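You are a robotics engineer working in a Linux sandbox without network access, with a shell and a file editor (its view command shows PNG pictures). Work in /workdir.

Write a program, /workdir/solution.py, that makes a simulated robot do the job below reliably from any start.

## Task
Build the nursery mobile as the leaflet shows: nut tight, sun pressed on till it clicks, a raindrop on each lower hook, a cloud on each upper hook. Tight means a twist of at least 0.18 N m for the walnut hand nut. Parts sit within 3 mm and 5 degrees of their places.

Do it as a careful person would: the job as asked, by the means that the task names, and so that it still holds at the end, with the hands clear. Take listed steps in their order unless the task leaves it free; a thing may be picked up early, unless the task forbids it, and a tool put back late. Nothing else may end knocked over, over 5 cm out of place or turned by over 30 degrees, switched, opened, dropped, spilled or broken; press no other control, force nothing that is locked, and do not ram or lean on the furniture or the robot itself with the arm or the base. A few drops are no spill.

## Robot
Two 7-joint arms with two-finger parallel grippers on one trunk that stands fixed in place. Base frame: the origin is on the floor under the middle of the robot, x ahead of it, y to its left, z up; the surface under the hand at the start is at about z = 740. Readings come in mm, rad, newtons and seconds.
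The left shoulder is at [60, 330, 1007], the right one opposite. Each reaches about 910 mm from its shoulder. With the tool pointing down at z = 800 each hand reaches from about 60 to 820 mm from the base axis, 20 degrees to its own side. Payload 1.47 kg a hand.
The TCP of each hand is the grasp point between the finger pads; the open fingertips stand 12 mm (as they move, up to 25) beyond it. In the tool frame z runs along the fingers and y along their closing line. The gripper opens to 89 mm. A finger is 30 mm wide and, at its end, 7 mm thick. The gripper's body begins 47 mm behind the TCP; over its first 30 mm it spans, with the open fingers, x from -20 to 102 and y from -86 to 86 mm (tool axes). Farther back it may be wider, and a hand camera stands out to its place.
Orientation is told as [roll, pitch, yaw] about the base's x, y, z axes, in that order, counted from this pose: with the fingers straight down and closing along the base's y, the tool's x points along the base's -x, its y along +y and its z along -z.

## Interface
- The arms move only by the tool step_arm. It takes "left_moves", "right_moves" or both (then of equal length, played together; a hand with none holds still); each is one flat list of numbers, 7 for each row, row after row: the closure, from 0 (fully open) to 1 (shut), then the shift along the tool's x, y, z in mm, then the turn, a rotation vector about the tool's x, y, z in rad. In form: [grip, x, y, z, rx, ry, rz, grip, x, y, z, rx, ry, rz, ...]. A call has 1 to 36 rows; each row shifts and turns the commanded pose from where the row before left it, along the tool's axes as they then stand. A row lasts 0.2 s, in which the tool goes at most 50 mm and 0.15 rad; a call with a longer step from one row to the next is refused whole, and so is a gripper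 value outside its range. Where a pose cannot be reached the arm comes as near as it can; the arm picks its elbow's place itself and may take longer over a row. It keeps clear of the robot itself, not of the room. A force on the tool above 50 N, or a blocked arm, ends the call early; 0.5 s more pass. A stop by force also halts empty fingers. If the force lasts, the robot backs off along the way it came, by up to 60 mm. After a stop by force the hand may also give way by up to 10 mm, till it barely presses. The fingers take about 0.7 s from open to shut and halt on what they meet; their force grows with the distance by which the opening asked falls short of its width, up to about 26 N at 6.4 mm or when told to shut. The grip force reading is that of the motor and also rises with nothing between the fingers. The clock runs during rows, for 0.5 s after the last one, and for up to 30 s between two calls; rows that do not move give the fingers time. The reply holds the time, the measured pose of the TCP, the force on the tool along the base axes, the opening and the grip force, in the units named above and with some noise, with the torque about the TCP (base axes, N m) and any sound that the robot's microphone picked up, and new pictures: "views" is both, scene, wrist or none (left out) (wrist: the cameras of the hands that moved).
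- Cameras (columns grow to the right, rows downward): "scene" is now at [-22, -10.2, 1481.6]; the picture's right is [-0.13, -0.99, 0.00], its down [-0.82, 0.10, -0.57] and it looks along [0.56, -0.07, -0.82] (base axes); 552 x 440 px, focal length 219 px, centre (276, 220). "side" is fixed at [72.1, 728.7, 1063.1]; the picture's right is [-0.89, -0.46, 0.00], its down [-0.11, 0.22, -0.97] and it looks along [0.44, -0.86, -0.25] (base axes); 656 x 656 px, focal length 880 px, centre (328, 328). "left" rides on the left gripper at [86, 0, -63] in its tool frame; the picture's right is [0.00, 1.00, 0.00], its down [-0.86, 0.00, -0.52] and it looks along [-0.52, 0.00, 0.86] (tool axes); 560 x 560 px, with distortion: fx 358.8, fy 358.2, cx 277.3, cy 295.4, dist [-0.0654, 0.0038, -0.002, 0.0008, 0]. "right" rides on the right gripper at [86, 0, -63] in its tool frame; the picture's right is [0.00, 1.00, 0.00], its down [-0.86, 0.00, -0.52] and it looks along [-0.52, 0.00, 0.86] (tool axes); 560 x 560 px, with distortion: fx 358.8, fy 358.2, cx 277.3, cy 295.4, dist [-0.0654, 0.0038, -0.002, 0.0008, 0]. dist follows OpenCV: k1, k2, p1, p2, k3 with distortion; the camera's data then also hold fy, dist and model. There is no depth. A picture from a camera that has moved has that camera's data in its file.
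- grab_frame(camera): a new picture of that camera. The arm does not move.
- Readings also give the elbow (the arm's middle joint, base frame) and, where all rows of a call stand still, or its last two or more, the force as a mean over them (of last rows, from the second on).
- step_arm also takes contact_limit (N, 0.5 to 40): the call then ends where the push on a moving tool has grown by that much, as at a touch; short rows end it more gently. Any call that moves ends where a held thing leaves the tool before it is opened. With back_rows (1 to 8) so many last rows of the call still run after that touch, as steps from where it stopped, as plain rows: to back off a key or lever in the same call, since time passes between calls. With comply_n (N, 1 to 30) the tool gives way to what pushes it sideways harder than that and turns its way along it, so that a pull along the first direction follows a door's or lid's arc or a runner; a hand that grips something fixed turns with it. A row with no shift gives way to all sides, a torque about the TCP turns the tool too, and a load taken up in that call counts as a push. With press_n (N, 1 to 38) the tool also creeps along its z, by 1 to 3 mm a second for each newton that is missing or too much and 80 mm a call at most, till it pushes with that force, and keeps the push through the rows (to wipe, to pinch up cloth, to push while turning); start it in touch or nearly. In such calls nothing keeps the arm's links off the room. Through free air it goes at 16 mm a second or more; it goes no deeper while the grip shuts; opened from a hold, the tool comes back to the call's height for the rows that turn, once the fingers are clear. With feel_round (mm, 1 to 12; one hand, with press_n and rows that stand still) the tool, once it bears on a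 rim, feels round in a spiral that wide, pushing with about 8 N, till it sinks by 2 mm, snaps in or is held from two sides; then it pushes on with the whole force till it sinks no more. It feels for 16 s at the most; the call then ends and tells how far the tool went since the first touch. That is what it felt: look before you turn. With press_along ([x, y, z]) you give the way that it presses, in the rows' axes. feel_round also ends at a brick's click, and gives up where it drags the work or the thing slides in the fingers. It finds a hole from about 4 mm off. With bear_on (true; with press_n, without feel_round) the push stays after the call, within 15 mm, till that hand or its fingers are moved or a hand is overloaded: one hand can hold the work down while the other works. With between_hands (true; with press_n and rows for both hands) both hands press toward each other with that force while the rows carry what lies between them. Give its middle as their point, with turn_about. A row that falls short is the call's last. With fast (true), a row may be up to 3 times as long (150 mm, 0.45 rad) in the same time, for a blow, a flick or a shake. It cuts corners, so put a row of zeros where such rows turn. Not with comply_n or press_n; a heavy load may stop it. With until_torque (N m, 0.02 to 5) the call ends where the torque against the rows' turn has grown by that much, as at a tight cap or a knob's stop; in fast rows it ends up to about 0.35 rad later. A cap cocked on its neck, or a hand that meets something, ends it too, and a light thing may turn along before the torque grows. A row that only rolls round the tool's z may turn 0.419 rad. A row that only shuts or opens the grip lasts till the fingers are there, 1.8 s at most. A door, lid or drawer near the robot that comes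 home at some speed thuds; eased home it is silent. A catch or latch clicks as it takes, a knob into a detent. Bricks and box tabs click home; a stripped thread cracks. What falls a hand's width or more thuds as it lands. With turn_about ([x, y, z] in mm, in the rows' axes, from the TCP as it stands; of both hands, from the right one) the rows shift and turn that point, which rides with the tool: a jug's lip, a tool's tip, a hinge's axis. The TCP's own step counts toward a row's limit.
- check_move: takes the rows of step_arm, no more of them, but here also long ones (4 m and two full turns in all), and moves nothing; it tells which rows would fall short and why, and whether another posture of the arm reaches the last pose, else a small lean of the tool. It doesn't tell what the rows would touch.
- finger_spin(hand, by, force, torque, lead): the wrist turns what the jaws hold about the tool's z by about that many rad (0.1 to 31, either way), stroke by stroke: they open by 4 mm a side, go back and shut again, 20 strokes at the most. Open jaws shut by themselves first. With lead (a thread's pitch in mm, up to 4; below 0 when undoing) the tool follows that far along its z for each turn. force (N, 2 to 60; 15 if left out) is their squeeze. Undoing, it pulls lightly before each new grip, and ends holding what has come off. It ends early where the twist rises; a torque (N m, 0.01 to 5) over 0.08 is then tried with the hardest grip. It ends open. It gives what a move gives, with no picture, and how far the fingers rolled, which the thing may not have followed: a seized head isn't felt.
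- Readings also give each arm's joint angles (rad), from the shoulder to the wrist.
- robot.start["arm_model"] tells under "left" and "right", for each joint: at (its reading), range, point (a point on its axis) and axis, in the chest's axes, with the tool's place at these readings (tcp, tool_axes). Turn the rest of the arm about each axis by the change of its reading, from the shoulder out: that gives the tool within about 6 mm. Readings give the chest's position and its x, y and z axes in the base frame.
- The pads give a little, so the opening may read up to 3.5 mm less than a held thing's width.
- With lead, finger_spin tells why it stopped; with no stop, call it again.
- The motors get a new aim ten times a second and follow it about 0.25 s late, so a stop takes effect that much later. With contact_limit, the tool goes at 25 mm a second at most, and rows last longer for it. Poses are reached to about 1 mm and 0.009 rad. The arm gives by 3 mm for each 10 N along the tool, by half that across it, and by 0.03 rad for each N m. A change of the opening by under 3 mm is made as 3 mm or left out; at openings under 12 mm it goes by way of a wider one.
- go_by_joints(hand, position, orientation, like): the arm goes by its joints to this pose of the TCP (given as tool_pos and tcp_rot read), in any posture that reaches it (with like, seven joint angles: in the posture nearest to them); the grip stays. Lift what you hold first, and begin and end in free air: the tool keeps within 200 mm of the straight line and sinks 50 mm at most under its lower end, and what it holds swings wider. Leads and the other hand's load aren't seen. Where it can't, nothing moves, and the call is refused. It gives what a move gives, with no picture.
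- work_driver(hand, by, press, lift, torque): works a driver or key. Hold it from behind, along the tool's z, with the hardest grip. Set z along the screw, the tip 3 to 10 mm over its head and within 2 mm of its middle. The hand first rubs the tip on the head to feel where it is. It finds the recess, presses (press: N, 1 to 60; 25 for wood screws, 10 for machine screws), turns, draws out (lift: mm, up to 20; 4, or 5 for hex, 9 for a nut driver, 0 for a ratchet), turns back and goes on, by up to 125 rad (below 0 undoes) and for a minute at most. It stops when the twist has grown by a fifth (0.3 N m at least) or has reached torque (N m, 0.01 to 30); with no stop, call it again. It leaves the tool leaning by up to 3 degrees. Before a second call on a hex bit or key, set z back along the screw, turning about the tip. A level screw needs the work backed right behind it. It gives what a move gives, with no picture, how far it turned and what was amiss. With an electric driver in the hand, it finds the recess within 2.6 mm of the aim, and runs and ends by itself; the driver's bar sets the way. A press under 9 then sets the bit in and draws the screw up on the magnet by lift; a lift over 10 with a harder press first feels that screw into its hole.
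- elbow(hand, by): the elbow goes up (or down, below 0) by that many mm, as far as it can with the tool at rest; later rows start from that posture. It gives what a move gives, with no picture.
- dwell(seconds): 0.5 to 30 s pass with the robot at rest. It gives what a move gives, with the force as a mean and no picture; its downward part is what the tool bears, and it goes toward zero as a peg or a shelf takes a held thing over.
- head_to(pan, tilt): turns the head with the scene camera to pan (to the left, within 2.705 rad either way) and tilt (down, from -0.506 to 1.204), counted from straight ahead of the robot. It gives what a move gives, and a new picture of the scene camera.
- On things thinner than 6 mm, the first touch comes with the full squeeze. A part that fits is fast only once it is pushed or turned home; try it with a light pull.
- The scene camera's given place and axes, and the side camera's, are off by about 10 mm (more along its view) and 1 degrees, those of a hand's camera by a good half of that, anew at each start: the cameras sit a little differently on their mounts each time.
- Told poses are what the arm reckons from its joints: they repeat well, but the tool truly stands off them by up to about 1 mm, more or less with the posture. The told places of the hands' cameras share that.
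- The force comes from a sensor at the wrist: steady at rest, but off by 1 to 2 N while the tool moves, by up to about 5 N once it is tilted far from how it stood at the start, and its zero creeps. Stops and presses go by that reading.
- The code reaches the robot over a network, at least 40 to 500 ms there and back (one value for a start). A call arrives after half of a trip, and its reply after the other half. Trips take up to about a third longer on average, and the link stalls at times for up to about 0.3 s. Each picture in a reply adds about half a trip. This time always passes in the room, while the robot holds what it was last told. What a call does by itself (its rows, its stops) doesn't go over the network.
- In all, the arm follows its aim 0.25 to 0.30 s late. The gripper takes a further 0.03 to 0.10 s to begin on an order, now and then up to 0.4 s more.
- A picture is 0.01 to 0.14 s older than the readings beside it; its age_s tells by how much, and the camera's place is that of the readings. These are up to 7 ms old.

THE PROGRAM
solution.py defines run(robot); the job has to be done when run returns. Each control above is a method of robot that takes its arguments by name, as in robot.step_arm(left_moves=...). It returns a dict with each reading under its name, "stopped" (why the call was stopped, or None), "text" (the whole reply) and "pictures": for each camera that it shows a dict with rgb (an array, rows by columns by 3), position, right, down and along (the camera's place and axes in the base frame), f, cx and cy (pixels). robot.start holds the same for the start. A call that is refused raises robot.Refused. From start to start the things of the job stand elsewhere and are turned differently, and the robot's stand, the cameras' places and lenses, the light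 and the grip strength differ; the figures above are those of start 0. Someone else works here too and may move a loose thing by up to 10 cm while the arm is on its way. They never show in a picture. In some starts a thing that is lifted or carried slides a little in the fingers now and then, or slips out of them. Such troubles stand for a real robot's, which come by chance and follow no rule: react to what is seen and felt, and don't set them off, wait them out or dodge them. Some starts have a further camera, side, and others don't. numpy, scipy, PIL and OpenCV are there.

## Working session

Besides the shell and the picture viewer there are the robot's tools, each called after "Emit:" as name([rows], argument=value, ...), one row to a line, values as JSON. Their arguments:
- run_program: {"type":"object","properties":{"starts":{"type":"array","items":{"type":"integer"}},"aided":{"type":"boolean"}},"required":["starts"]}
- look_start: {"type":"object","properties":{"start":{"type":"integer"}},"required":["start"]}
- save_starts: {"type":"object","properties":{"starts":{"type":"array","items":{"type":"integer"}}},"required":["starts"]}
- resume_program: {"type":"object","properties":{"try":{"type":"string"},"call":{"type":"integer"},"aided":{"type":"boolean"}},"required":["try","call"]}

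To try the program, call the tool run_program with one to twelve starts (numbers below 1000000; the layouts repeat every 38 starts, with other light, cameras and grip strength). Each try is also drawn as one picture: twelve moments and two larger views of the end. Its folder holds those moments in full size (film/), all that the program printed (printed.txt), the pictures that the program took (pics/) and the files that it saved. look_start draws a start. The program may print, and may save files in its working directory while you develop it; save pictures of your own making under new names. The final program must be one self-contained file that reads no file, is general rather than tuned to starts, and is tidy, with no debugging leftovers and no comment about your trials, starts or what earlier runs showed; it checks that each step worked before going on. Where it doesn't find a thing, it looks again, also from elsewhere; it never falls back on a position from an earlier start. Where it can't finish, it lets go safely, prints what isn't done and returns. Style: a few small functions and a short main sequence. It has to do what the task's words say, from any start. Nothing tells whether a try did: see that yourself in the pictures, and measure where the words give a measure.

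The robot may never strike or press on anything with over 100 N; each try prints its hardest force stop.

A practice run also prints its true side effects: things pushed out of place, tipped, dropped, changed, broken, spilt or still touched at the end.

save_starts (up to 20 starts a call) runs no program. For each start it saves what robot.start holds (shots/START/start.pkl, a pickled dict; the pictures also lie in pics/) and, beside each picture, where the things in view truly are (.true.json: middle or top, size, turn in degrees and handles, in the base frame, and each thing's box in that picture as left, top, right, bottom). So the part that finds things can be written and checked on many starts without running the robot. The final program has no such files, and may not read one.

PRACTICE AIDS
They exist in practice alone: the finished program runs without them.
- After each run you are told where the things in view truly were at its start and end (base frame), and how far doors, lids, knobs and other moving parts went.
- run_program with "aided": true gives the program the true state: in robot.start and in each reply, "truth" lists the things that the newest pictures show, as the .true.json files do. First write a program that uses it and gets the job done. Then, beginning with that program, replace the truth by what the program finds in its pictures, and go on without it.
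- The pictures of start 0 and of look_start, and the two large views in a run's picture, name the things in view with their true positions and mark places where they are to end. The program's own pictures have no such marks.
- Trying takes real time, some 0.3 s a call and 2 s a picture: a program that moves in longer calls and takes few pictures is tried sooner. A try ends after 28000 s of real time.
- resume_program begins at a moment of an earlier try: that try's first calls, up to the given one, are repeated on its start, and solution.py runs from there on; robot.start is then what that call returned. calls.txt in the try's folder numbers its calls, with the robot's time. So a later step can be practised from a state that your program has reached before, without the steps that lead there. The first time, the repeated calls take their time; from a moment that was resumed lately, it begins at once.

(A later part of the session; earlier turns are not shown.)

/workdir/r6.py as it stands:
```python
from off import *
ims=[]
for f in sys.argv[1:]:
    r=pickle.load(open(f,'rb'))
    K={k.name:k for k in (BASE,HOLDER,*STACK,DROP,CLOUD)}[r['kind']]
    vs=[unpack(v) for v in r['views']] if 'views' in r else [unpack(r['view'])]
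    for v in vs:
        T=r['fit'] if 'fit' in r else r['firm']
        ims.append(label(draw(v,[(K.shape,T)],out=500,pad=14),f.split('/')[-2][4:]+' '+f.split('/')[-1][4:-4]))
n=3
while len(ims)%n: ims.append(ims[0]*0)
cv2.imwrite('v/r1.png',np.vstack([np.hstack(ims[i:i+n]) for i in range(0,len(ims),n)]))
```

```bash
cd /workdir; F='identify\|POSTURE\|^[0-9]* [0-9]*s    '; grep -v "$F" runs/029_start41/notes.txt | awk '$1>=320 && $1<=560' | cut -c1-180 | grep -v "tap" ; grep "tap" runs/029_start41/notes.txt | awk '$1>=420' | head -12;  echo; grep -v "$F" runs/029_start59/notes.txt | awk '$1>=406 && $1<=600' | cut -c1-180 | awk '!/tap/ || n++<6'
```

```text
325 597s hold nut 30.00 0.77 slid 0.77 [-0.2 0.  0. -0. -0.4 0. ] TRUE e[ 0.3 -0.2 -0.4] yaw 0 tilt 0/0
325 597s track post 0.71 [459.8 91.7 750.6] [ 0.3 0.2 -0.4 -0.  0.  0. ]
330 609s confirm nut 0.54 [ 0.3 0.2 0.  0.3 -0.2 -0. ] TRUE e[-0.2 -0.3 0.2] yaw 0 tilt 0/0
330 609s === STEP 12 tighten
336 622s steady left [504.6 134.8 799.4] [-6.9 6.3 26. ]
341 632s track nut 0.56 [459.5 91.4 936.9] [-0.3 -0.3 -1.3 0. -0.  0. ]
343 698s spin [459.7 90.9 961.9] time: 698.1 [fingers rolled: 18.5]
344 759s spin [457.8 90.3 959.3] time: 758.9 [fingers rolled: 15.533]
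345 793s STOP finger_spin the twist at the wrist rose to the torque asked for
345 793s spin [458.6 89.5 960.9] time: 793.0 [fingers rolled: 4.154 stopped: the twist at the wrist rose to the torque asked for]
347 798s no way [[ 0.5 0.4 0.4 1.4 -0.2 1.4 -0.3]
347 798s TROUBLE no free way for the right arm
373 845s steady left [505.2 134.5 799.5] [-6.9 6.4 25.8]
378 854s track nut 0.55 [462.  90. 930.2] [ 2.5 -1.4 -4.4 0. -0. -1.2]
380 870s STOP finger_spin the twist at the wrist rose to the torque asked for
380 870s spin [461.7 89.6 961.3] time: 870.1 [fingers rolled: 0.017 stopped: the twist at the wrist rose to the torque asked for]
384 881s TROUBLE the nut is stuck before its seat
408 920s steady left [507. 132.4 799.5] [-7.4 6.6 28. ]
413 929s track nut 0.50 [462.9 89.5 930.2] [ 0.9 -0.5 -4.8 0. -0. -0. ]
415 945s STOP finger_spin the twist at the wrist rose to the torque asked for
415 945s spin [462.6 90.3 962.2] time: 944.9 [fingers rolled: 0.035 stopped: the twist at the wrist rose to the torque asked for]
419 956s TROUBLE the nut is stuck before its seat
419 956s GAVE UP the nut is stuck before its seat
419 956s === STEP 13 stack sun
419 956s pick sun left [277.6 36.9 747. ] worth 15.18 grip 0
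427 967s   seen 0.74 [279.  34.4 747.2] [ 1.3 -2.5 0.2 0. -0. -1.6] TRUE e[-0.  0.4 0.2] yaw -1 tilt 0/0
430 974s STOP step_arm stopped in row 2 (left hand): the held thing left the tool; the commanded pose is now the measured one
430 974s   shut 38.40 [ 0.8 -0.2 -0.3] [-0.8 -0. -0.1 0. -0.2 -0. ]
431 975s STOP step_arm stopped in row 1 (left hand): the held thing left the tool; the commanded pose is now the measured one
431 975s   learn 0.57 0.72 [ 0.9 0.3 -0.  0. -0. -0. ] TRUE e[0.3 0.8 0.5] yaw -1 tilt 0/0
437 986s hold sun 36.40 0.55 slid 0.81 [ 2.4 -0.3 0.7 -0.  6.9 -0. ] TRUE e[-0.6 0.3 0. ] yaw -2 tilt 0/0
437 986s track post 0.56 [461.7 90.4 751.1] [-1.3 0.9 0.1 -0.  0. -0. ]
550 1113s TROUBLE the sun does not go in
439 991s   tap [0. 0.] short 7.76 [ 0.8 -0.4 -1. ]
442 994s   tap [0. 0.] short 7.16 [ 0.8 -0.6 -0.6]
445 998s   tap [1.1 0. ] short 7.26 [ 0.7 -0.4 -0.3]
448 1001s   tap [0.6 1. ] short 6.96 [ 0.7 -0.2 -0.9]
451 1004s   tap [-0.6 1. ] short 6.96 [ 0.6 -0.4 -0.4]
454 1008s   tap [-1.1 0. ] short 6.96 [ 0.6 -0.2 0.1]
457 1011s   tap [-0.6 -1. ] short 6.66 [ 1. -0.7 -0.7]
460 1014s   tap [ 0.6 -1. ] short 6.86 [ 0.6 -0.5 -0.7]
463 1018s   tap [2.1 0. ] short 4.96 [ 0.9 -0.1 -1.6]
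466 1021s   tap [1.8 1. ] short 6.66 [ 0.8 -0.5 -0.2]
469 1025s   tap [1.1 1.8] short 6.76 [ 0.3 -0.4 -0.1]
472 1028s   tap [0. 2.1] short 6.36 [ 0.7 -0.5 -0.3]

406 932s TROUBLE the nut is stuck before its seat
406 932s GAVE UP the nut is stuck before its seat
406 932s === STEP 13 stack sun
406 932s pick sun right [537.6 -70.6 746.9] worth 8.02 grip 0
413 945s   seen 0.74 [539.9 -74. 747.1] [ 2.4 -3.4 0.2 0. -0. -1.3] TRUE e[ 0.9 -0.  0.1] yaw -1 tilt 0/0
416 952s   shut 35.20 [-0.1 -0.1 0.3] [ 0.  0.  0.1 -0. -0. -0. ]
417 953s   learn 0.83 0.88 [ 1.1 -0.4 0. -0.  0. -0. ] TRUE e[-1.4 -0.4 0.5] yaw -1 tilt 0/0
423 965s hold sun 35.20 0.90 slid 0.89 [-0.3 0.  0.1 0. -0.4 0. ] TRUE e[ 1.3 1.1 -0.3] yaw -0 tilt 0/1
423 965s track post 0.64 [412.9 39.3 751.6] [ 0.4 -0.  0.6 -0. -0.  0. ]
425 970s   tap [0. 0.] short 7.26 [ 0.1 0.1 -0.2]
428 973s   tap [0. 0.] short 7.96 [ 0.2 -0.3 -0.2]
431 977s   tap [1.1 0. ] short 8.06 [0.1 0.3 0.4]
434 980s   tap [0.6 1. ] short 7.26 [ 0.6 -0.1 -0.1]
437 984s   tap [-0.6 1. ] short 7.96 [0.1 0.5 0. ]
440 987s   tap [-1.1 0. ] short 8.06 [ 0.  0.3 -0.2]
536 1095s TROUBLE the sun does not go in
564 1146s pick sun right [539.9 -74. 747.1] worth 5.82 grip 0
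571 1159s   seen 0.75 [541.4 -74.5 747.1] [ 1.4 -0.4 -0.  0. -0.  0.4] TRUE e[ 0.4 -0.5 0.1] yaw 0 tilt 0/0
574 1166s STOP step_arm stopped in row 2 (right hand): the held thing left the tool; the commanded pose is now the measured one
574 1166s   shut 37.80 [ 0.4 0.2 -0.3] [ 0.2 0. -0.3 -0. -0.1 0. ]
575 1166s   learn 0.67 0.85 [ 0.9 -0.2 -0. -0.  0. -0. ] TRUE e[-0.6 -0.5 -0.3] yaw -0 tilt 1/1
581 1178s hold sun 38.10 0.87 slid 0.87 [ 0.1 -0. -0.1 0. -0.1 0. ] TRUE e[ 0.2 0.3 -0.5] yaw -1 tilt 0/1
581 1178s track post 0.63 [413.  39.4 751.9] [ 0.1 0.2 0.9 -0. -0.  0. ]
586 1191s confirm sun 0.62 [ 0.3 -0.5 -0.1 -0.3 0.2 -1.7] TRUE e[1. 0.4 0.4] yaw 0 tilt 0/0
586 1191s === STEP 14 press_sun
589 1198s sun top [ 412.9  40. 1004.9] 1005.40
591 1201s HEARD snap
591 1201s pressed True [ 415.4  42.5 1004. ] [-0.6 -0.5 23.8]
592 1204s === STEP 15 hang raindrop 0
592 1204s pick raindrop left [293.4 -28.3 746.6] worth 14.88 grip 2
597 1212s   seen 0.86 [295.2 -31.5 746.7] [ 1.8 -3.2 0.  0.  0.  0.1] TRUE e[ 0.2 -0.5 -0.3] yaw -1 tilt 0/0
600 1218s   shut 2.60 [-0.1 0.6 -0.3] [0.2 0. 0.1 0. 0.1 0. ]
```

```bash
cd /workdir; for f in runs/02[5-9]*/notes.txt; do if grep -q "pick sun" $f; then echo "== $f"; awk '/STEP.*stack sun/{p=1} /STEP.*hang/{p=0} p' $f | grep -v 'identify\|POSTURE\|^[0-9]* [0-9]*s    \|STEP\|pick sun\|seen\|learn' | cut -c1-150 | awk '/tap/{n++; if(n>1) {last=$0; next}} !/tap/{if(last) print "   ..." n, last; last=""; n=0} {print}'; fi; done 2>&1 | sed 's/STOP step_arm stopped in//; s/; the commanded pose.*//' | head -120
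```

```text
== runs/028_start27/notes.txt
== runs/028_start35/notes.txt
== runs/029_start0/notes.txt
398 896s  row 2 (right hand): the held thing left the tool
398 896s   shut 38.50 [ 0. -0.9 0.7] [ 0.3 -0.  0.2 -0. -0.1 0. ]
405 910s hold sun 37.10 0.83 slid 0.83 [ 0.7 -0. -0.8 -0. -0.2 -0. ] TRUE e[ 0.2 -0.3 -0.1] yaw -0 tilt 0/0
405 910s track post 0.58 [461.  -9.7 751.6] [ 1.2 -2.5 0.6 0.  0.  0. ]
407 917s   tap [0. 0.] short -0.27 [ 0. -0.9 0.8]
410 923s confirm sun 0.69 [ 0.7 0.4 0.1 -0.7 0.1 -0.7] TRUE e[-0.  0.3 0.4] yaw -0 tilt 0/0
413 929s sun top [ 461.2  -9.8 1005.6] 1005.40
415 932s HEARD snap
415 932s pressed True [ 463.7  -7.1 1004.4] [-0.8 -1.6 24. ]
== runs/029_start39/notes.txt
413 857s   shut 37.60 [-0.1 -0.1 0.7] [ 0.3 0. -0. -0. -0. -0. ]
420 871s hold sun 37.20 0.88 slid 0.87 [ 1. -0.2 -0.2 0.  0.8 0. ] TRUE e[-0.  0.2 0.4] yaw 3 tilt 0/1
420 871s track post 0.63 [411.5 40.8 751.4] [ 1.9 -1.8 0.4 0. -0.  0. ]
422 878s   tap [0. 0.] short -0.05 [-0.2 -0.1 0.3]
425 883s confirm sun 0.66 [ 0.1 -0.  0.1 -0.7 0.1 -2.6] TRUE e[-0.5 0.8 0.4] yaw 3 tilt 0/0
428 889s sun top [ 411.1  41.2 1004.8] 1005.40
430 892s HEARD snap
430 892s pressed True [ 413.8  44.6 1003.9] [-1.1 -0.9 24.2]
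== runs/029_start41/notes.txt
430 974s  row 2 (left hand): the held thing left the tool
430 974s   shut 38.40 [ 0.8 -0.2 -0.3] [-0.8 -0. -0.1 0. -0.2 -0. ]
431 975s  row 1 (left hand): the held thing left the tool
437 986s hold sun 36.40 0.55 slid 0.81 [ 2.4 -0.3 0.7 -0.  6.9 -0. ] TRUE e[-0.6 0.3 0. ] yaw -2 tilt 0/0
437 986s track post 0.56 [461.7 90.4 751.1] [-1.3 0.9 0.1 -0.  0. -0. ]
439 991s   tap [0. 0.] short 7.76 [ 0.8 -0.4 -1. ]
   ...38 550 1113s   tap [ 3. -1.1] short 5.46 [ 0.5 -0.2 -0.5]
550 1113s TROUBLE the sun does not go in
587 1176s   shut 35.60 [ 1. -0.5 0.6] [-0.7 -0. -0.7 0.  0.1 -0. ]
594 1188s hold sun 35.30 0.85 slid 0.87 [-0.6 -0.3 1.3 -0.  1.1 0. ] TRUE e[0.3 0.3 0.7] yaw -0 tilt 0/2
594 1188s track post 0.55 [462.  90.6 751.4] [ 0.3 0.3 0.4 0.  0. -0. ]
596 1193s   tap [0. 0.] short 8.40 [ 0.7 -0.5 -0.2]
   ...38 707 1315s   tap [ 3. -1.1] short 8.00 [ 0.9 -0.8 -0.4]
707 1315s TROUBLE the sun does not go in
744 1382s   shut 35.60 [ 1. -0.6 0.5] [ 0.1 -0.  0.4 -0.  0.1 -0. ]
751 1394s hold sun 35.60 0.85 slid 0.87 [ 0.6 -0.3 0.2 0.  1.8 0. ] TRUE e[-0.1 0.1 0.2] yaw 1 tilt 0/0
751 1394s track post 0.56 [462.  90.2 751.4] [ 0. -0.4 0.4 -0.  0. -0. ]
753 1400s   tap [0. 0.] short 7.81 [ 0.9 -0.9 0.1]
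   ...8 774 1424s   tap [ 0.6 -1. ] short 2.51 [ 0.7 -0.6 -0.1]
777 1430s confirm sun 0.63 [-0.1 0.5 -0. -0.1 -0.4 -0.2] TRUE e[-1.  1.2 0.4] yaw 3 tilt 0/0
780 1436s sun top [ 462.1  90. 1005.1] 1005.40
781 1438s HEARD snap
781 1438s pressed True [ 463.8  89.1 1003.9] [-0.2 -0.3 17.8]
== runs/029_start42/notes.txt
422 1010s   shut 37.60 [ 0.7 -0.3 0.4] [-0.3 0.  0.5 -0. -0.1 0. ]
429 1024s hold sun 37.60 0.72 slid 0.73 [-0.3 0.1 0.1 0. -0.3 -0. ] TRUE e[-0.8 0.4 -0.1] yaw 0 tilt 0/0
429 1024s track post 0.62 [461.4 -10.6 751.4] [-0.7 -0.5 0.4 0. -0. -0. ]
431 1031s   tap [0. 0.] short -0.48 [ 0.8 -0.5 1.3]
434 1037s confirm sun 0.56 [-0.4 -0.2 -0.2 0.6 -0.6 1.9] TRUE e[-0.6 0.4 0.4] yaw 1 tilt 0/0
437 1044s sun top [ 461.5 -10.6 1004.8] 1005.40
439 1048s HEARD snap
439 1048s pressed True [ 464.2  -8.2 1003.9] [-1. -1.4 24.4]
== runs/029_start43/notes.txt
439 975s   shut 37.40 [ 0. -0.5 0.2] [ 0.1 0.  0.3 0.  0.2 -0. ]
446 988s hold sun 37.10 0.81 slid 0.82 [ 0.5 0.2 -0.2 0.  0.9 -0. ] TRUE e[-0. -0.5 -0.9] yaw -0 tilt 0/0
446 988s track post 0.61 [412.7 38.1 750.8] [ 0.1 -0.7 -0.2 0. -0. -0. ]
448 995s   tap [0. 0.] short -0.76 [ 0. -0.6 0.2]
451 1001s confirm sun 0.73 [ 0.9 1.3 0.1 -0.6 -0.3 -2.6] TRUE e[-0.3 -0.9 0.4] yaw 1 tilt 0/0
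454 1008s sun top [ 412.8  38.2 1004.9] 1005.40
455 1009s HEARD snap
455 1009s pressed True [ 413.9  39.6 1003.8] [-0.6 -1.4 16.8]
== runs/029_start45/notes.txt
419 930s   shut 38.00 [ 0.3 -0.3 1.3] [ 0.4 -0.  0.2 0.  0.1 0. ]
427 944s hold sun 37.60 0.66 slid 0.73 [ 3. -0.5 -2.6 0.  1.8 -0. ] TRUE e[-0.5 -0.4 0.3] yaw 1 tilt 0/0
427 944s track post 0.63 [412.7 -62.4 753.1] [-0.1 -0.6 2.1 -0. -0. -0. ]
429 949s   tap [0. 0.] short 7.00 [ 0.4 0. -0.1]
   ...23 495 1022s   tap [2.5 2.1] short 3.60 [ 0.7 0.2 -0.4]
498 1028s confirm sun 0.79 [ 3.5 5.2 -0.  0.2 0.2 -3.8] TRUE e[-4.3 -5.4 -2.6] yaw 6 tilt 0/31
501 1034s sun top [ 413.2 -61.9 1008.4] 1005.40
504 1039s pressed False [ 417.4 -58.3 1005.7] [ 0.5 -0.2 31.4]
505 1042s TROUBLE the sun did not click
525 1072s sun top [ 412.9 -62.7 1005.1] 1005.40
527 1075s HEARD snap
527 1075s pressed True [ 414.6 -65.2 1003.9] [-1.5 1.1 23.9]
== runs/029_start57/notes.txt
444 1124s   shut 37.50 [0.9 0.2 0.6] [ 0.3 0. -0.4 0.  0.2 0. ]
451 1138s hold sun 37.50 0.87 slid 0.86 [ 0.9 0.2 -1.1 -0.  0.2 -0. ] TRUE e[ 0.1 0.4 -0.5] yaw 1 tilt 0/0
451 1138s track post 0.63 [512.4 38.9 751.2] [ 0.2 -0.6 0.2 0. -0. -0. ]
453 1146s   tap [0. 0.] short 3.44 [ 0.7 -0.3 0.7]
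456 1152s confirm sun 0.71 [-0.1 0.4 0.1 -0.5 0. -2. ] TRUE e[ 0.4 -0.1 0.4] yaw 4 tilt 0/0
459 1159s sun top [ 512.3  38.6 1005.3] 1005.40
461 1163s HEARD snap
461 1163s pressed True [ 514.8  41.6 1004. ] [-0.2 -1. 24.4]
== runs/029_start58/notes.txt
424 974s   shut 37.50 [-0.2 -0.2 0.8] [-0.5 -0.  0.6 0. -0.2 0. ]
430 986s hold sun 37.50 0.86 slid 0.86 [ 0.7 -0. -0.3 0.  0.6 -0. ] TRUE e[0.5 0.2 0.3] yaw 0 tilt 0/0
430 986s track post 0.52 [619.7 45.1 751.4] [ 0.5 -0.3 0.4 0. -0. -0. ]
432 993s   tap [0. 0.] short 0.04 [ 0. -0.3 0.6]
435 999s confirm sun 0.65 [ 0.3 0.2 -0.1 -0.4 -0.4 -0.6] TRUE e[-0.3 0.1 0.4] yaw -0 tilt 0/0
438 1006s sun top [ 619.6  45.2 1005.2] 1005.40
440 1009s HEARD snap
440 1009s pressed True [ 622.2  43.9 1003.9] [-1.3 0.5 23.6]
== runs/029_start59/notes.txt
416 952s   shut 35.20 [-0.1 -0.1 0.3] [ 0.  0.  0.1 -0. -0. -0. ]
423 965s hold sun 35.20 0.90 slid 0.89 [-0.3 0.  0.1 0. -0.4 0. ] TRUE e[ 1.3 1.1 -0.3] yaw -0 tilt 0/1
423 965s track post 0.64 [412.9 39.3 751.6] [ 0.4 -0.  0.6 -0. -0.  0. ]
425 970s   tap [0. 0.] short 7.26 [ 0.1 0.1 -0.2]
   ...38 536 1095s   tap [ 3. -1.1] short 7.36 [ 0.6 0.3 -0.2]
536 1095s TROUBLE the sun does not go in
574 1166s  row 2 (right hand): the held thing left the tool
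574 1166s   shut 37.80 [ 0.4 0.2 -0.3] [ 0.2 0. -0.3 -0. -0.1 0. ]
581 1178s hold sun 38.10 0.87 slid 0.87 [ 0.1 -0. -0.1 0. -0.1 0. ] TRUE e[ 0.2 0.3 -0.5] yaw -1 tilt 0/1
581 1178s track post 0.63 [413.  39.4 751.9] [ 0.1 0.2 0.9 -0. -0.  0. ]
583 1186s   tap [0. 0.] short -0.43 [ 0.3 0.5 -0.3]
586 1191s confirm sun 0.62 [ 0.3 -0.5 -0.1 -0.3 0.2 -1.7] TRUE e[1. 0.4 0.4] yaw 0 tilt 0/0
589 1198s sun top [ 412.9  40. 1004.9] 1005.40
591 1201s HEARD snap
591 1201s pressed True [ 415.4  42.5 1004. ] [-0.6 -0.5 23.8]
```

```bash
cd /workdir; for f in runs/029*/notes.txt; do echo "== $f"; awk '/STEP.*stack post/{p=1} /STEP.*make_room/{p=0} p' $f | grep  'confirm post\|track\|hold teal\|eased\|confirm teal\|shut\|tap' | cut -c1-130 | awk '/tap/{n++; if(n>1) {last=$0; next}} !/tap/{if(last) print "   ..." n, last; last=""; n=0} {print}' | awk '/confirm post/{p=1} p' | sed 's/yaw 0 //' ; done 2>&1 | head -120
```

```text
== runs/029_start0/notes.txt
157 303s confirm post 0.58 [-0.2 -0.4 -0.1 -0.1 0.1 -0.9] TRUE e[ 0. -0.4 0.5] yaw -0 tilt 0/0
167 319s   shut 54.90 [-0.2 -0.5 1.2] [ 0.1 0. -0.4 -0. -0.1 0. ]
174 332s hold teal ring 54.90 0.61 slid 0.58 [-0.7 -0.1 1.6 0.  0.9 -0. ] TRUE e[-0.3 0.8 1.1] tilt 0/1
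174 332s track post 0.48 [460.1 -8.8 751.3] [ 0. -0.4 0.3 -0. -0. -0. ]
202 363s hold teal ring 57.00 0.06 slid 0.60 [ 0.5  0.3 -2.6 -0. -15.2  0. ] TRUE e[ 0.5 1.2 -2.3] tilt 0/20
202 363s eased [ 0.2 -2.1 -6.6 15.2 -0.6 -0.1]
203 364s   tap [0. 0.] short 70.62 [ 0.3 -0.4 -0.2]
   ...6 218 385s   tap [-0.6 1. ] short 2.62 [ 0.5 -0.2 1. ]
221 391s confirm teal ring 0.71 [-0.6 2. -0.2 -1.3 0.1 -0. ] TRUE e[ 0.1 -0.8 -0. ] tilt 0/0
== runs/029_start39/notes.txt
93 160s confirm post 0.54 [-0.7 0.4 -0.1 -0.1 0.1 -1. ] TRUE e[ 0.1 -0.6 0.5] yaw -0 tilt 0/0
155 271s   shut 55.90 [-0.3 0.2 -0.7] [-0.6 0. -0.5 -0. -0.3 0. ]
158 276s hold teal ring 55.50 0.83 slid 0.83 [-0.2 -0.  0.2 -0. -0.1 -0. ] TRUE e[-0.8 -0.2 -0.7] tilt 0/0
165 291s confirm teal ring 0.84 [ 0.3 -0.9 -0.3 -0.7 -0.8 -0. ] TRUE e[-0.1 0.3 0. ] tilt 0/0
173 303s   shut 54.70 [-0.3 0.7 -0.1] [ 0.1 -0. -0.1 -0. -0.4 -0. ]
180 315s hold teal ring 54.70 0.53 slid 0.80 [ 1.2 -0.1 0.5 -0.1 0.1 0. ] TRUE e[-1.5 0.3 1.3] tilt 0/1
180 315s track post 0.45 [409.7 42.2 750.9] [-0.4 0.7 -0.1 -0.  0.  0. ]
208 344s hold teal ring 54.70 0.43 slid 0.72 [ 0.2 -0.  0. -0. -4.5 0. ] TRUE e[-0.2 0.1 -0.1] tilt 0/6
208 344s eased [ 1.3 -0.2 -10.2  3.3  3.2  0.1]
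210 351s   tap [0. 0.] short -0.85 [-0.4 0.3 1.2]
213 356s confirm teal ring 0.70 [-0.8 1. -0.3 -1. -1.  0. ] TRUE e[-0.3 0.2 -0. ] tilt 0/0
== runs/029_start41/notes.txt
125 232s confirm post 0.56 [-0.2 -0.7 -0.2 -0.1 0.2 -1.6] TRUE e[-0.9 2.  0.5] yaw -0 tilt 0/0
160 297s   shut 55.20 [-0.3 -0.2 0.4] [-0.7 0.  0.7 -0. -0.1 0. ]
163 303s hold teal ring 54.90 0.70 slid 0.70 [-0.2 -0.  0.2 0. -0.1 -0. ] TRUE e[-0.8 0.8 0.1] tilt 0/1
170 319s confirm teal ring 0.85 [ 1.3 0.2 -0.3 -0.5 -0.6 -0. ] TRUE e[-0.7 1.  0. ] tilt 0/0
179 334s   shut 54.30 [-0.5 1.1 0.1] [ 0.1 0. -0.4 -0.  0.2 0. ]
187 349s hold teal ring 54.30 0.69 slid 0.76 [ 0.  0.  0.6 -0.  0.4 0. ] TRUE e[ 0.7 -1.  1. ] tilt 0/1
187 349s track post 0.52 [460.2 91. 751.4] [ 1.2 -2.  0.4 -0. -0. -0. ]
216 380s hold teal ring 54.30 0.62 slid 0.75 [ 0.4 0. -0.3 -0.1 1.9 0. ] TRUE e[ 0.6 -0.9 0.5] tilt 0/2
216 380s eased [ 0.8 -1. -9.5 -0.6 -1.7 0. ]
217 387s   tap [0. 0.] short -0.45 [-0.9 -1.7 0.3]
220 393s confirm teal ring 0.67 [-1.9 1.1 -0.3 -0.4 -1.5 0. ] TRUE e[ 1.2 -1. -0. ] tilt 0/0
== runs/029_start42/notes.txt
123 256s confirm post 0.54 [-5.  0.6 -0.2 0.1 1.5 -1.8] TRUE e[0.2 0.3 0.5] tilt 0/0
133 274s   shut 54.80 [ 0.1 -0.2 0.4] [ 0.2 -0.  0.5 0. -0.1 -0. ]
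140 288s hold teal ring 54.80 0.69 slid 0.74 [-0.8 0.  1.6 0.  0.7 -0. ] TRUE e[-0.1 1.4 0.1] tilt 0/0
140 288s track post 0.53 [460.6 -14.1 750. ] [ 0.5 -6.4 -1.  0.  0. -0. ]
169 324s hold teal ring 55.60 0.08 slid 0.36 [-0.4 0. 10.  0. -1.9 -0. ] TRUE e[-0.3 -0.7 -3.6] tilt 0/29
169 324s eased [ 0.2  5.9 -16.1  2.  -0.1  0.1]
170 325s   tap [0. 0.] short 59.32 [ 0.8 0.2 -0.7]
   ...11 200 364s   tap [2.2 0. ] short -1.38 [ 0.7 0.1 -0.4]
203 370s confirm teal ring 0.00 [0. 0. 0. 0. 0. 0.] TRUE e[ 0.6 -3.1 -72. ] tilt 0/28
206 375s confirm teal ring 0.14 [-0.3 1.8 0. -0. -0.  0. ] TRUE e[ 0.6 -3.1 -72. ] tilt 0/28
211 384s confirm teal ring 0.43 [ 0.  2.7 0. -0. -0. -0. ] TRUE e[ 0.6 -3.1 -72. ] tilt 0/28
== runs/029_start43/notes.txt
124 235s confirm post 0.56 [-0.7 -0.2 -0.2 -0.  0.2 -2.2] TRUE e[-0.2 0.2 0.5] yaw -0 tilt 0/0
133 250s   shut 55.00 [-0.1 0. -1. ] [-0.1 -0.  0.3 0. -0.1 -0. ]
141 264s hold teal ring 55.00 0.48 slid 0.79 [-1.1 0.  2.5 0.  0.9 -0. ] TRUE e[-2.  2.2 1. ] tilt 0/0
141 264s track post 0.50 [410.1 41.8 751.5] [ 0.2 -0.4 0.5 0.  0.  0. ]
170 297s hold teal ring 55.80 0.12 slid 0.32 [-4.1 0. 13.7 0. -0.7 -0. ] TRUE e[-3.  2.3 -6.3] tilt 0/27
170 297s eased [ -8.2  9.2 -18.1  0.9  0.4 -0.1]
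171 298s   tap [0. 0.] short 57.39 [-0.4 -0.2 -1.3]
   ...15 213 346s   tap [5.5 1.9] short -1.61 [-0.3 0.5 -0.8]
216 352s confirm teal ring 0.00 [0. 0. 0. 0. 0. 0.] TRUE e[ 0.1  2.8 -72. ] tilt 0/29
219 357s confirm teal ring 0.22 [ 5.3 -1.9 0.  0.  0. -0. ] TRUE e[ 0.1  2.8 -72. ] tilt 0/29
223 364s confirm teal ring 0.33 [-1. -3.6 0. -0.  0.  0. ] TRUE e[ 0.1  2.8 -72. ] tilt 0/29
== runs/029_start45/notes.txt
104 194s confirm post 0.56 [-0.2 -0.6 -0.1 0. -0.3 -2.3] TRUE e[0.6 1.1 0.5] tilt 0/0
171 305s   shut 55.10 [-0.2 1.2 2.3] [-0.2 0. -0.6 -0. -0.1 0. ]
177 315s hold teal ring 54.80 0.80 slid 0.81 [-0.3 -0.1 0.6 -0. -0.1 0. ] TRUE e[-2.4 -0.2 1. ] tilt 0/0
177 315s track post 0.50 [409.9 -57.2 752.7] [-0.7 -0.3 1.7 -0. -0.  0. ]
205 344s hold teal ring 54.80 0.64 slid 0.66 [-0.3 -0.1 0.6 0. -1.3 -0. ] TRUE e[-1.5 0.5 0.9] tilt 0/2
205 344s eased [ -0.4 -0.3 -10.1  0.1 -0.2  0.1]
207 351s   tap [0. 0.] short 1.42 [-0.1 0.3 0.8]
210 357s confirm teal ring 0.71 [-1.2 -0.4 -0.2 0.4 -1.  0. ] TRUE e[-1.1 -0.2 -0. ] tilt 0/0
== runs/029_start52/notes.txt
149 340s confirm post 0.57 [-0.6 -0.3 -0.2 -0.1 0.2 -1.7] TRUE e[-0.3 -0.1 0.5] yaw -0 tilt 0/0
158 362s   shut 55.20 [ 0.1 -0.2 0. ] [-0.6 0.  0.3 0.  0.2 0. ]
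161 369s hold teal ring 55.20 0.68 slid 0.68 [-0.1 -0.  0.1 0.  0. -0. ] TRUE e[-0.9 0.9 -0.6] tilt 0/0
167 385s confirm teal ring 0.84 [ 1.4 -0.1 -0.4 0. -1.3 0. ] TRUE e[-1.5 0.4 0. ] tilt 0/0
176 403s   shut 55.20 [ 0.3 0. -0.3] [ 0.2 -0. -0.2 -0.  0.1 -0. ]
183 418s hold teal ring 55.20 0.58 slid 0.77 [-0.8 -0.1 1.8 0.  0.7 -0. ] TRUE e[-1.  0.7 0.8] tilt 0/1
183 418s track post 0.54 [460.1 92. 751.5] [ 0.4 0.1 0.5 0.  0. -0. ]
211 459s hold teal ring 56.30 0.14 slid 0.46 [-3.1 0.1 11.1 0. -0.1 0. ] TRUE e[-2.6 0.9 -3.9] tilt 0/23
211 459s eased [ -8.4  3.6 -15.4  0.  0.2 -0.1]
212 460s   tap [0. 0.] short 60.86 [ 0.5 -0.8 -0.2]
   ...9 239 500s   tap [4.4 0. ] short -2.04 [ 0.3 -0.9 0.4]
242 506s confirm teal ring 0.00 [0. 0. 0. 0. 0. 0.] TRUE e[ -1.9  1. -72. ] tilt 0/27
245 512s confirm teal ring 0.17 [ 5. -4.2 0. -0. -0. -0. ] TRUE e[ -1.9  1. -72. ] tilt 0/27
249 520s confirm teal ring 0.26 [-1.3 5.2 0. -0.  0. -0. ] TRUE e[ -1.9  1. -72. ] tilt 0/27
== runs/029_start57/notes.txt
110 229s confirm post 0.51 [-0.5 -0.4 -0.2 -0.3 0.1 -2.1] TRUE e[1.6 0.3 0.5] yaw -0 tilt 0/0
174 365s   shut 55.90 [0.1 0.1 0.2] [ 0.3 -0.  0.8 0. -0.3 0. ]
177 371s hold teal ring 55.70 0.83 slid 0.83 [-0.3 -0.  0.3 0. -0.3 0. ] TRUE e[ 0.4 1.2 -0.8] tilt 0/0
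183 388s confirm teal ring 0.83 [ 0.3 -1.3 -0.3 -0.4 -1.  0. ] TRUE e[0. 0.7 0. ] tilt 0/0
192 404s   shut 55.20 [ 0.5 -0.5 1.4] [-0. -0. -0.5 -0.  0.2 -0. ]
200 422s hold teal ring 55.20 0.35 slid 0.77 [ 0.6 -0.1 2. -0.1 0.2 0. ] TRUE e[2.1 0.4 2.2] tilt 0/1
200 422s track post 0.52 [511.5 42.6 751. ] [-0.1 0.3 -0. -0. -0.  0. ]
229 461s hold teal ring 54.70 0.49 slid 0.62 [-1.2 -0.1 1.2 -0.1 1.3 0. ] TRUE e[ 1.1 0.7 -0.2] tilt 1/3
229 461s eased [ -1.  -0.4 -10.4 -0.  -1.6 -0.4]
230 467s   tap [0. 0.] short -1.90 [-0.5 0.7 -0.2]
233 474s confirm teal ring 0.69 [ 0.2 -0.8 -0.4 0.6 -1.7 0. ] TRUE e[ 1.5 0.6 -0. ] tilt 0/0
== runs/029_start58/notes.txt
129 251s confirm post 0.48 [-0.7 -0.4 0. -0.  0.1 -0.3] TRUE e[0.5 0.3 0.5] yaw -0 tilt 0/0
141 272s   shut 54.80 [-0.4 -1.  0. ] [-0.2 0. -0.8 0. -0.1 -0. ]
150 290s hold teal ring 54.30 0.53 slid 0.80 [-0.6 0.1 1.9 -0.  0.9 0. ] TRUE e[0.2 0.2 1. ] tilt 0/0
150 290s track post 0.48 [610.1 42. 751.5] [-0.3 -0.3 0.5 0.  0.  0. ]
179 324s hold teal ring 56.40 0.12 slid 0.71 [ -0.4  0.2 -5.5  0. -15.7 -0. ] TRUE e[-0.7 -1.6 -3.9] tilt 0/21
179 324s eased [ 1.6  3.2 -4.4 -14.6  6.5  0.1]
207 350s hold teal ring 54.30 0.01 slid 0.69 [-2.3 -0.1 3.9 -0.1 11.1 -0. ] TRUE e[1.3 2.1 1.2] tilt 16/6
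207 350s eased [ -2.3 -3.9 -11.1 10.4 -3.9 -0.1]
208 356s   tap [0. 0.] short 3.07 [0.2 0.2 1.3]
211 362s confirm teal ring 0.69 [ 0.3 -0.6 -0.2 1.4 -0.5 0. ] TRUE e[ 0.1 -0. -0. ] tilt 0/0
== runs/029_start59/notes.txt
127 238s confirm post 0.57 [-0.5 0.3 -0.2 0.  0.1 -2.1] TRUE e[0.2 0.2 0.5] yaw -1 tilt 0/0
163 303s   shut 54.40 [ 0.  0.5 -0.4] [ 0. -0.  0.5 -0.  0.1 -0. ]
171 316s hold teal ring 54.40 0.70 slid 0.76 [-0.  0.  0.4 -0.  0.2 0. ] TRUE e[-0.6 0.1 0.1] tilt 0/0
171 316s track post 0.50 [410.  42.5 750.6] [-0.2 0.4 -0.4 0. -0.  0. ]
200 348s hold teal ring 54.40 0.60 slid 0.63 [-0.1 0.  0.4 -0.  0.9 0. ] TRUE e[-0.7 0.2 0.2] tilt 0/1
200 348s eased [ -0.6 -0.3 -10.8  0.2 -0.1  0. ]
201 355s   tap [0. 0.] short -0.69 [0.3 0.4 0.3]
204 361s confirm teal ring 0.67 [-0.7 0.4 -0.4 -0.9 -1.2 0. ] TRUE e[-0.  0.5 -0. ] tilt 0/0
```

```bash
cd /workdir; F='identify\|POSTURE\|^[0-9]* [0-9]*s    '; for s in 0 39 45 57; do echo "== $s"; grep -v "$F" runs/029_start$s/notes.txt | grep -B6 -A2 "not in the hand" | cut -c1-150 | sed 's/; the commanded.*//'; done
```

```text
== 0
68 108s pick raindrop right [348.4 -88.4 747. ] worth 14.95 grip 0
73 128s   seen 0.88 [348.3 -88.7 747. ] [-0.1 -0.3 0.  0. -0. -0.7] TRUE e[0.3 0.3 0. ] yaw 0 tilt 0/0
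76 134s   shut 2.40 [ 0.1 -0.4 0.3] [ 0.1 0.  0.1 0. -0.1 -0. ]
77 135s   learn 0.85 0.88 [ 0.4 0.1 0. -0.  0.  0. ] TRUE e[0.1 0.3 0. ] yaw 0 tilt 0/0
78 139s STOP step_arm stopped in row 4 (right hand): the held thing left the tool
80 141s hold raindrop 0.00 0.00 slid 0.00 [0. 0. 0. 0. 0. 0.] TRUE e[-0.6 0.8 79.9] yaw 0 tilt 0/0
80 141s TROUBLE the raindrop is not in the hand
98 165s aside nut [ 405.2 -107.3 747.1] 6.12 [278.1 -94.3 747. ]
98 165s pick nut right [ 405.2 -107.3 747.1] worth 6.12 grip 0
--
290 537s pick red ring left [281.9 45. 746.7] worth 15.12 grip 0
297 549s   seen 0.92 [281.9 45.1 746.8] [ 0.  0.1 0.1 -0. -0. -0. ] TRUE e[-0.1 0.1 -0.2] yaw 0 tilt 0/0
300 555s   shut 25.90 [ 0.7 -0.1 0.1] [-0.3 0.  0.1 0. -0.2 0. ]
301 556s   learn 0.82 0.84 [-0.3 0.1 0. -0.  0. -0. ] TRUE e[-0.1 0.4 -0. ] yaw 0 tilt 0/0
302 559s STOP step_arm stopped in row 4 (left hand): the held thing left the tool
307 567s hold red ring 0.00 0.03 slid 0.03 [0. 0. 0. 0. 0. 0.] TRUE e[177.7 -53.3 275.9] yaw 0 tilt 0/0
307 567s TROUBLE the red ring is not in the hand
326 598s pick red ring left [281.7 45. 747.2] worth 15.12 grip 0
332 610s   seen 0.92 [281.6 45.2 747.1] [-0.2 0.2 -0.1 -0. -0. -0. ] TRUE e[-0.4 0.2 0.1] yaw 0 tilt 0/0
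--
457 1010s   seen 0.79 [ 340.8 -344.3 740. ] [-0.1 -0.  0.1 -0. -0. -1. ] TRUE e[-0.2 0.7 0. ] yaw -0 tilt 0/0
460 1016s   shut 2.40 [ 0.1 -0.6 0.8] [0.6 0. 0.1 0. 0.2 0. ]
461 1017s   learn 0.78 0.84 [-0.3 -0.2 -0.  0.1 0. -0. ] TRUE e[0.1 0.8 0.2] yaw -0 tilt 0/0
463 1023s STOP go_by_joints stopped (right hand): the held thing left the tool
463 1023s HEARD thud
467 1028s hold raindrop 0.00 0.02 slid 0.02 [ 2.1 -0.2 -0.5 0.  0.3 -0. ] TRUE e[ 1.1 80.7 78.8] yaw -39 tilt 3/0
467 1028s TROUBLE the raindrop is not in the hand
486 1054s pick raindrop right [ 327.8 -344.2 753.3] worth 15.06 grip body
492 1067s   seen 0.88 [ 328.3 -344.1 754.2] [0.6 0.1 0.9 0.1 2.3 0. ] TRUE e[-0.  0.5 0.4] yaw -1 tilt 100/101
== 39
489 988s pick raindrop left [ 222. -289.  739.8] worth 10.02 grip 0
495 998s   seen 0.85 [ 221.3 -289.2 739.9] [-0.7 -0.3 0.1 -0.  0. -2.2] TRUE e[-0.7 -0.2 -0.1] yaw 0 tilt 0/0
498 1003s   shut 2.30 [-0.3 -0.2 -0.8] [-0.8 -0.  0.8 -0. -0.2 0. ]
499 1004s   learn 0.76 0.85 [ 0.6 -0.4 0.  0.1 0. -0. ] TRUE e[-0.  0.2 -0.4] yaw -0 tilt 0/1
500 1006s STOP step_arm stopped in row 2 (left hand): the held thing left the tool
504 1013s hold raindrop 0.00 0.00 slid 0.00 [0. 0. 0. 0. 0. 0.] TRUE e[ -13.3 -14.7 -104. ] yaw -55 tilt 3/5
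504 1013s TROUBLE the raindrop is not in the hand
525 1044s pick raindrop left [ 220.8 -287.9 739.5] worth 10.02 grip 0
529 1051s   seen 0.83 [ 220.2 -288.  739.6] [-0.6 -0.1 0.  0. -0. -0.2] TRUE e[-0.8 0. -0.4] yaw -0 tilt 0/0
--
592 1158s   seen 0.84 [295.3 -26.6 747.1] [ 1.5 -1.8 0.  0.  0. -0. ] TRUE e[0.3 0.4 0.6] yaw 0 tilt 0/0
595 1164s   shut 2.30 [-0.4 0.5 -0.1] [-0.3 0. -0.6 -0. -0. -0. ]
596 1164s   learn 0.85 0.84 [ 0.3 0.2 0. -0.1 -0. -0. ] TRUE e[0.3 0.6 0.7] yaw 1 tilt 0/0
598 1170s STOP go_by_joints stopped (right hand): the held thing left the tool
598 1170s HEARD thud
601 1173s hold cloud 0.00 0.08 slid 0.12 [-4.5 0. -7.7 -0.  4.7 -0. ] TRUE e[49.  5.8 66. ] yaw 74 tilt 3/0
601 1173s TROUBLE the cloud is not in the hand
623 1207s inspect cloud 0.58 0.79 TRUE e[ 0.3 -0.4 0.3] yaw -0 tilt 104/103
623 1207s pick cloud right [368.7 -74.5 747.2] worth 14.56 grip 3
== 45
586 1175s pick raindrop left [ 291. -118.3 746.9] worth 11.36 grip 0
592 1185s   seen 0.84 [ 291.7 -121.6 747. ] [ 0.7 -3.3 0. -0. -0.  0.8] TRUE e[-0.3 -0.6 -0. ] yaw -1 tilt 0/0
595 1191s   shut 2.30 [-0.2 0.1 0.4] [-0.2 0. -0.2 -0.  0.1 -0. ]
596 1192s   learn 0.84 0.90 [ 0.4 0.1 -0. -0.1 0.  0. ] TRUE e[-0.4 0.1 -0. ] yaw 0 tilt 0/0
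597 1196s STOP step_arm stopped in row 4 (left hand): the held thing left the tool
603 1206s hold raindrop 0.00 0.00 slid 0.00 [0. 0. 0. 0. 0. 0.] TRUE e[ 85.7  0.1 -11.3] yaw 14 tilt 3/2
603 1206s TROUBLE the raindrop is not in the hand
627 1240s inspect raindrop 0.49 0.60 TRUE e[-0.6 1.6 -5.1] yaw 88 tilt 106/93
627 1240s pick raindrop right [ 275.6 -132.4 761.9] worth 14.44 grip body
635 1252s   seen 0.60 [ 276.7 -130.3 762.7] [1.1 2.1 0.7 1.4 5.2 5.8] TRUE e[ 1.1 1. -2.2] yaw -69 tilt 102/93
638 1258s   shut 19.10 [0.5 0. 0.2] [-1.  0. -0.2 -0. -0.1 0. ]
639 1259s   learn 0.20 0.67 [ 0.7 -0.4 -0.  0. -0. -0. ] TRUE e[ 0.7 0.3 -2. ] yaw -70 tilt 102/93
646 1274s hold raindrop 19.10 0.05 slid 0.21 [ 2.6 0.6 -3.2 -0. -9.1 0. ] TRUE e[ 2.1 -3.  2. ] yaw -21 tilt 0/10
646 1274s TROUBLE the raindrop is not in the hand
647 1276s GAVE UP the right hand cannot reach there
647 1276s === STEP 19 hang cloud 3
== 57
526 1294s   seen 0.85 [ 359.2 -132.6 746.6] [ 2.1 -3.2 0.  0.  0. -0.2] TRUE e[ 0.2 0.4 -0.4] yaw 0 tilt 0/0
529 1301s   shut 2.30 [0.5 0.2 0.2] [-0.5 -0.  0.1 -0. -0. -0. ]
530 1302s   learn 0.87 0.89 [ 0.2 -0.1 0.  0.1 -0.  0. ] TRUE e[-0.8 0.2 -0.8] yaw 1 tilt 0/0
532 1309s STOP go_by_joints stopped (right hand): the held thing left the tool
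532 1309s HEARD thud
534 1311s hold raindrop 0.00 0.00 slid 0.14 [-5.7 -0.1 -2.1 0. -1. -0. ] TRUE e[37.3 51.6 -1.1] yaw -59 tilt 3/0
534 1311s TROUBLE the raindrop is not in the hand
552 1344s aside cloud [549.8 -57.2 746.3] -1.73 None
552 1344s aside cloud [ 374.3 -269.9 741.1] -1.73 None
--
570 1408s pick cloud right [ 538.5 -274.2 750.9] worth 15.02 grip body
577 1452s   seen 0.89 [ 538.2 -274.2 751.3] [-0.4 0.  0.4 -0.1 2.1 0. ] TRUE e[0.5 0.8 0.5] yaw -0 tilt 90/90
580 1460s   shut 42.30 [0.5 0.2 0.6] [ 0. -0.  0.4 0. -0.1 -0. ]
581 1462s STOP step_arm stopped in row 1 (right hand): the held thing left the tool
581 1462s   learn 0.67 0.74 [ 1.2 0.  0.  0.  0. -0. ] TRUE e[1.2 1.4 0.8] yaw -0 tilt 89/90
585 1471s hold cloud 40.70 0.02 slid 0.04 [-0.5 0. -2.  0.  0. -0. ] TRUE e[-251.3  61.3 263.6] yaw 57 tilt 0/0
585 1471s TROUBLE the cloud is not in the hand
603 1502s === CAPPED cpu 165
```

```bash
cd /workdir; export OMP_NUM_THREADS=1; ls runs/029_start45/rec_6* runs/029_start57/rec_5[5-9]*; python r6.py runs/029_start45/rec_635_pick.pkl runs/029_start45/rec_646_hold.pkl runs/029_start57/rec_577_pick.pkl runs/029_start57/rec_581_learn.pkl
```

```text
runs/029_start45/rec_603_hold.pkl
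runs/029_start45/rec_624_survey.pkl
runs/029_start45/rec_635_pick.pkl
runs/029_start45/rec_639_learn.pkl
runs/029_start45/rec_646_hold.pkl
runs/029_start57/rec_552_survey.pkl
runs/029_start57/rec_570_survey.pkl
runs/029_start57/rec_577_pick.pkl
runs/029_start57/rec_581_learn.pkl
runs/029_start57/rec_585_hold.pkl
```

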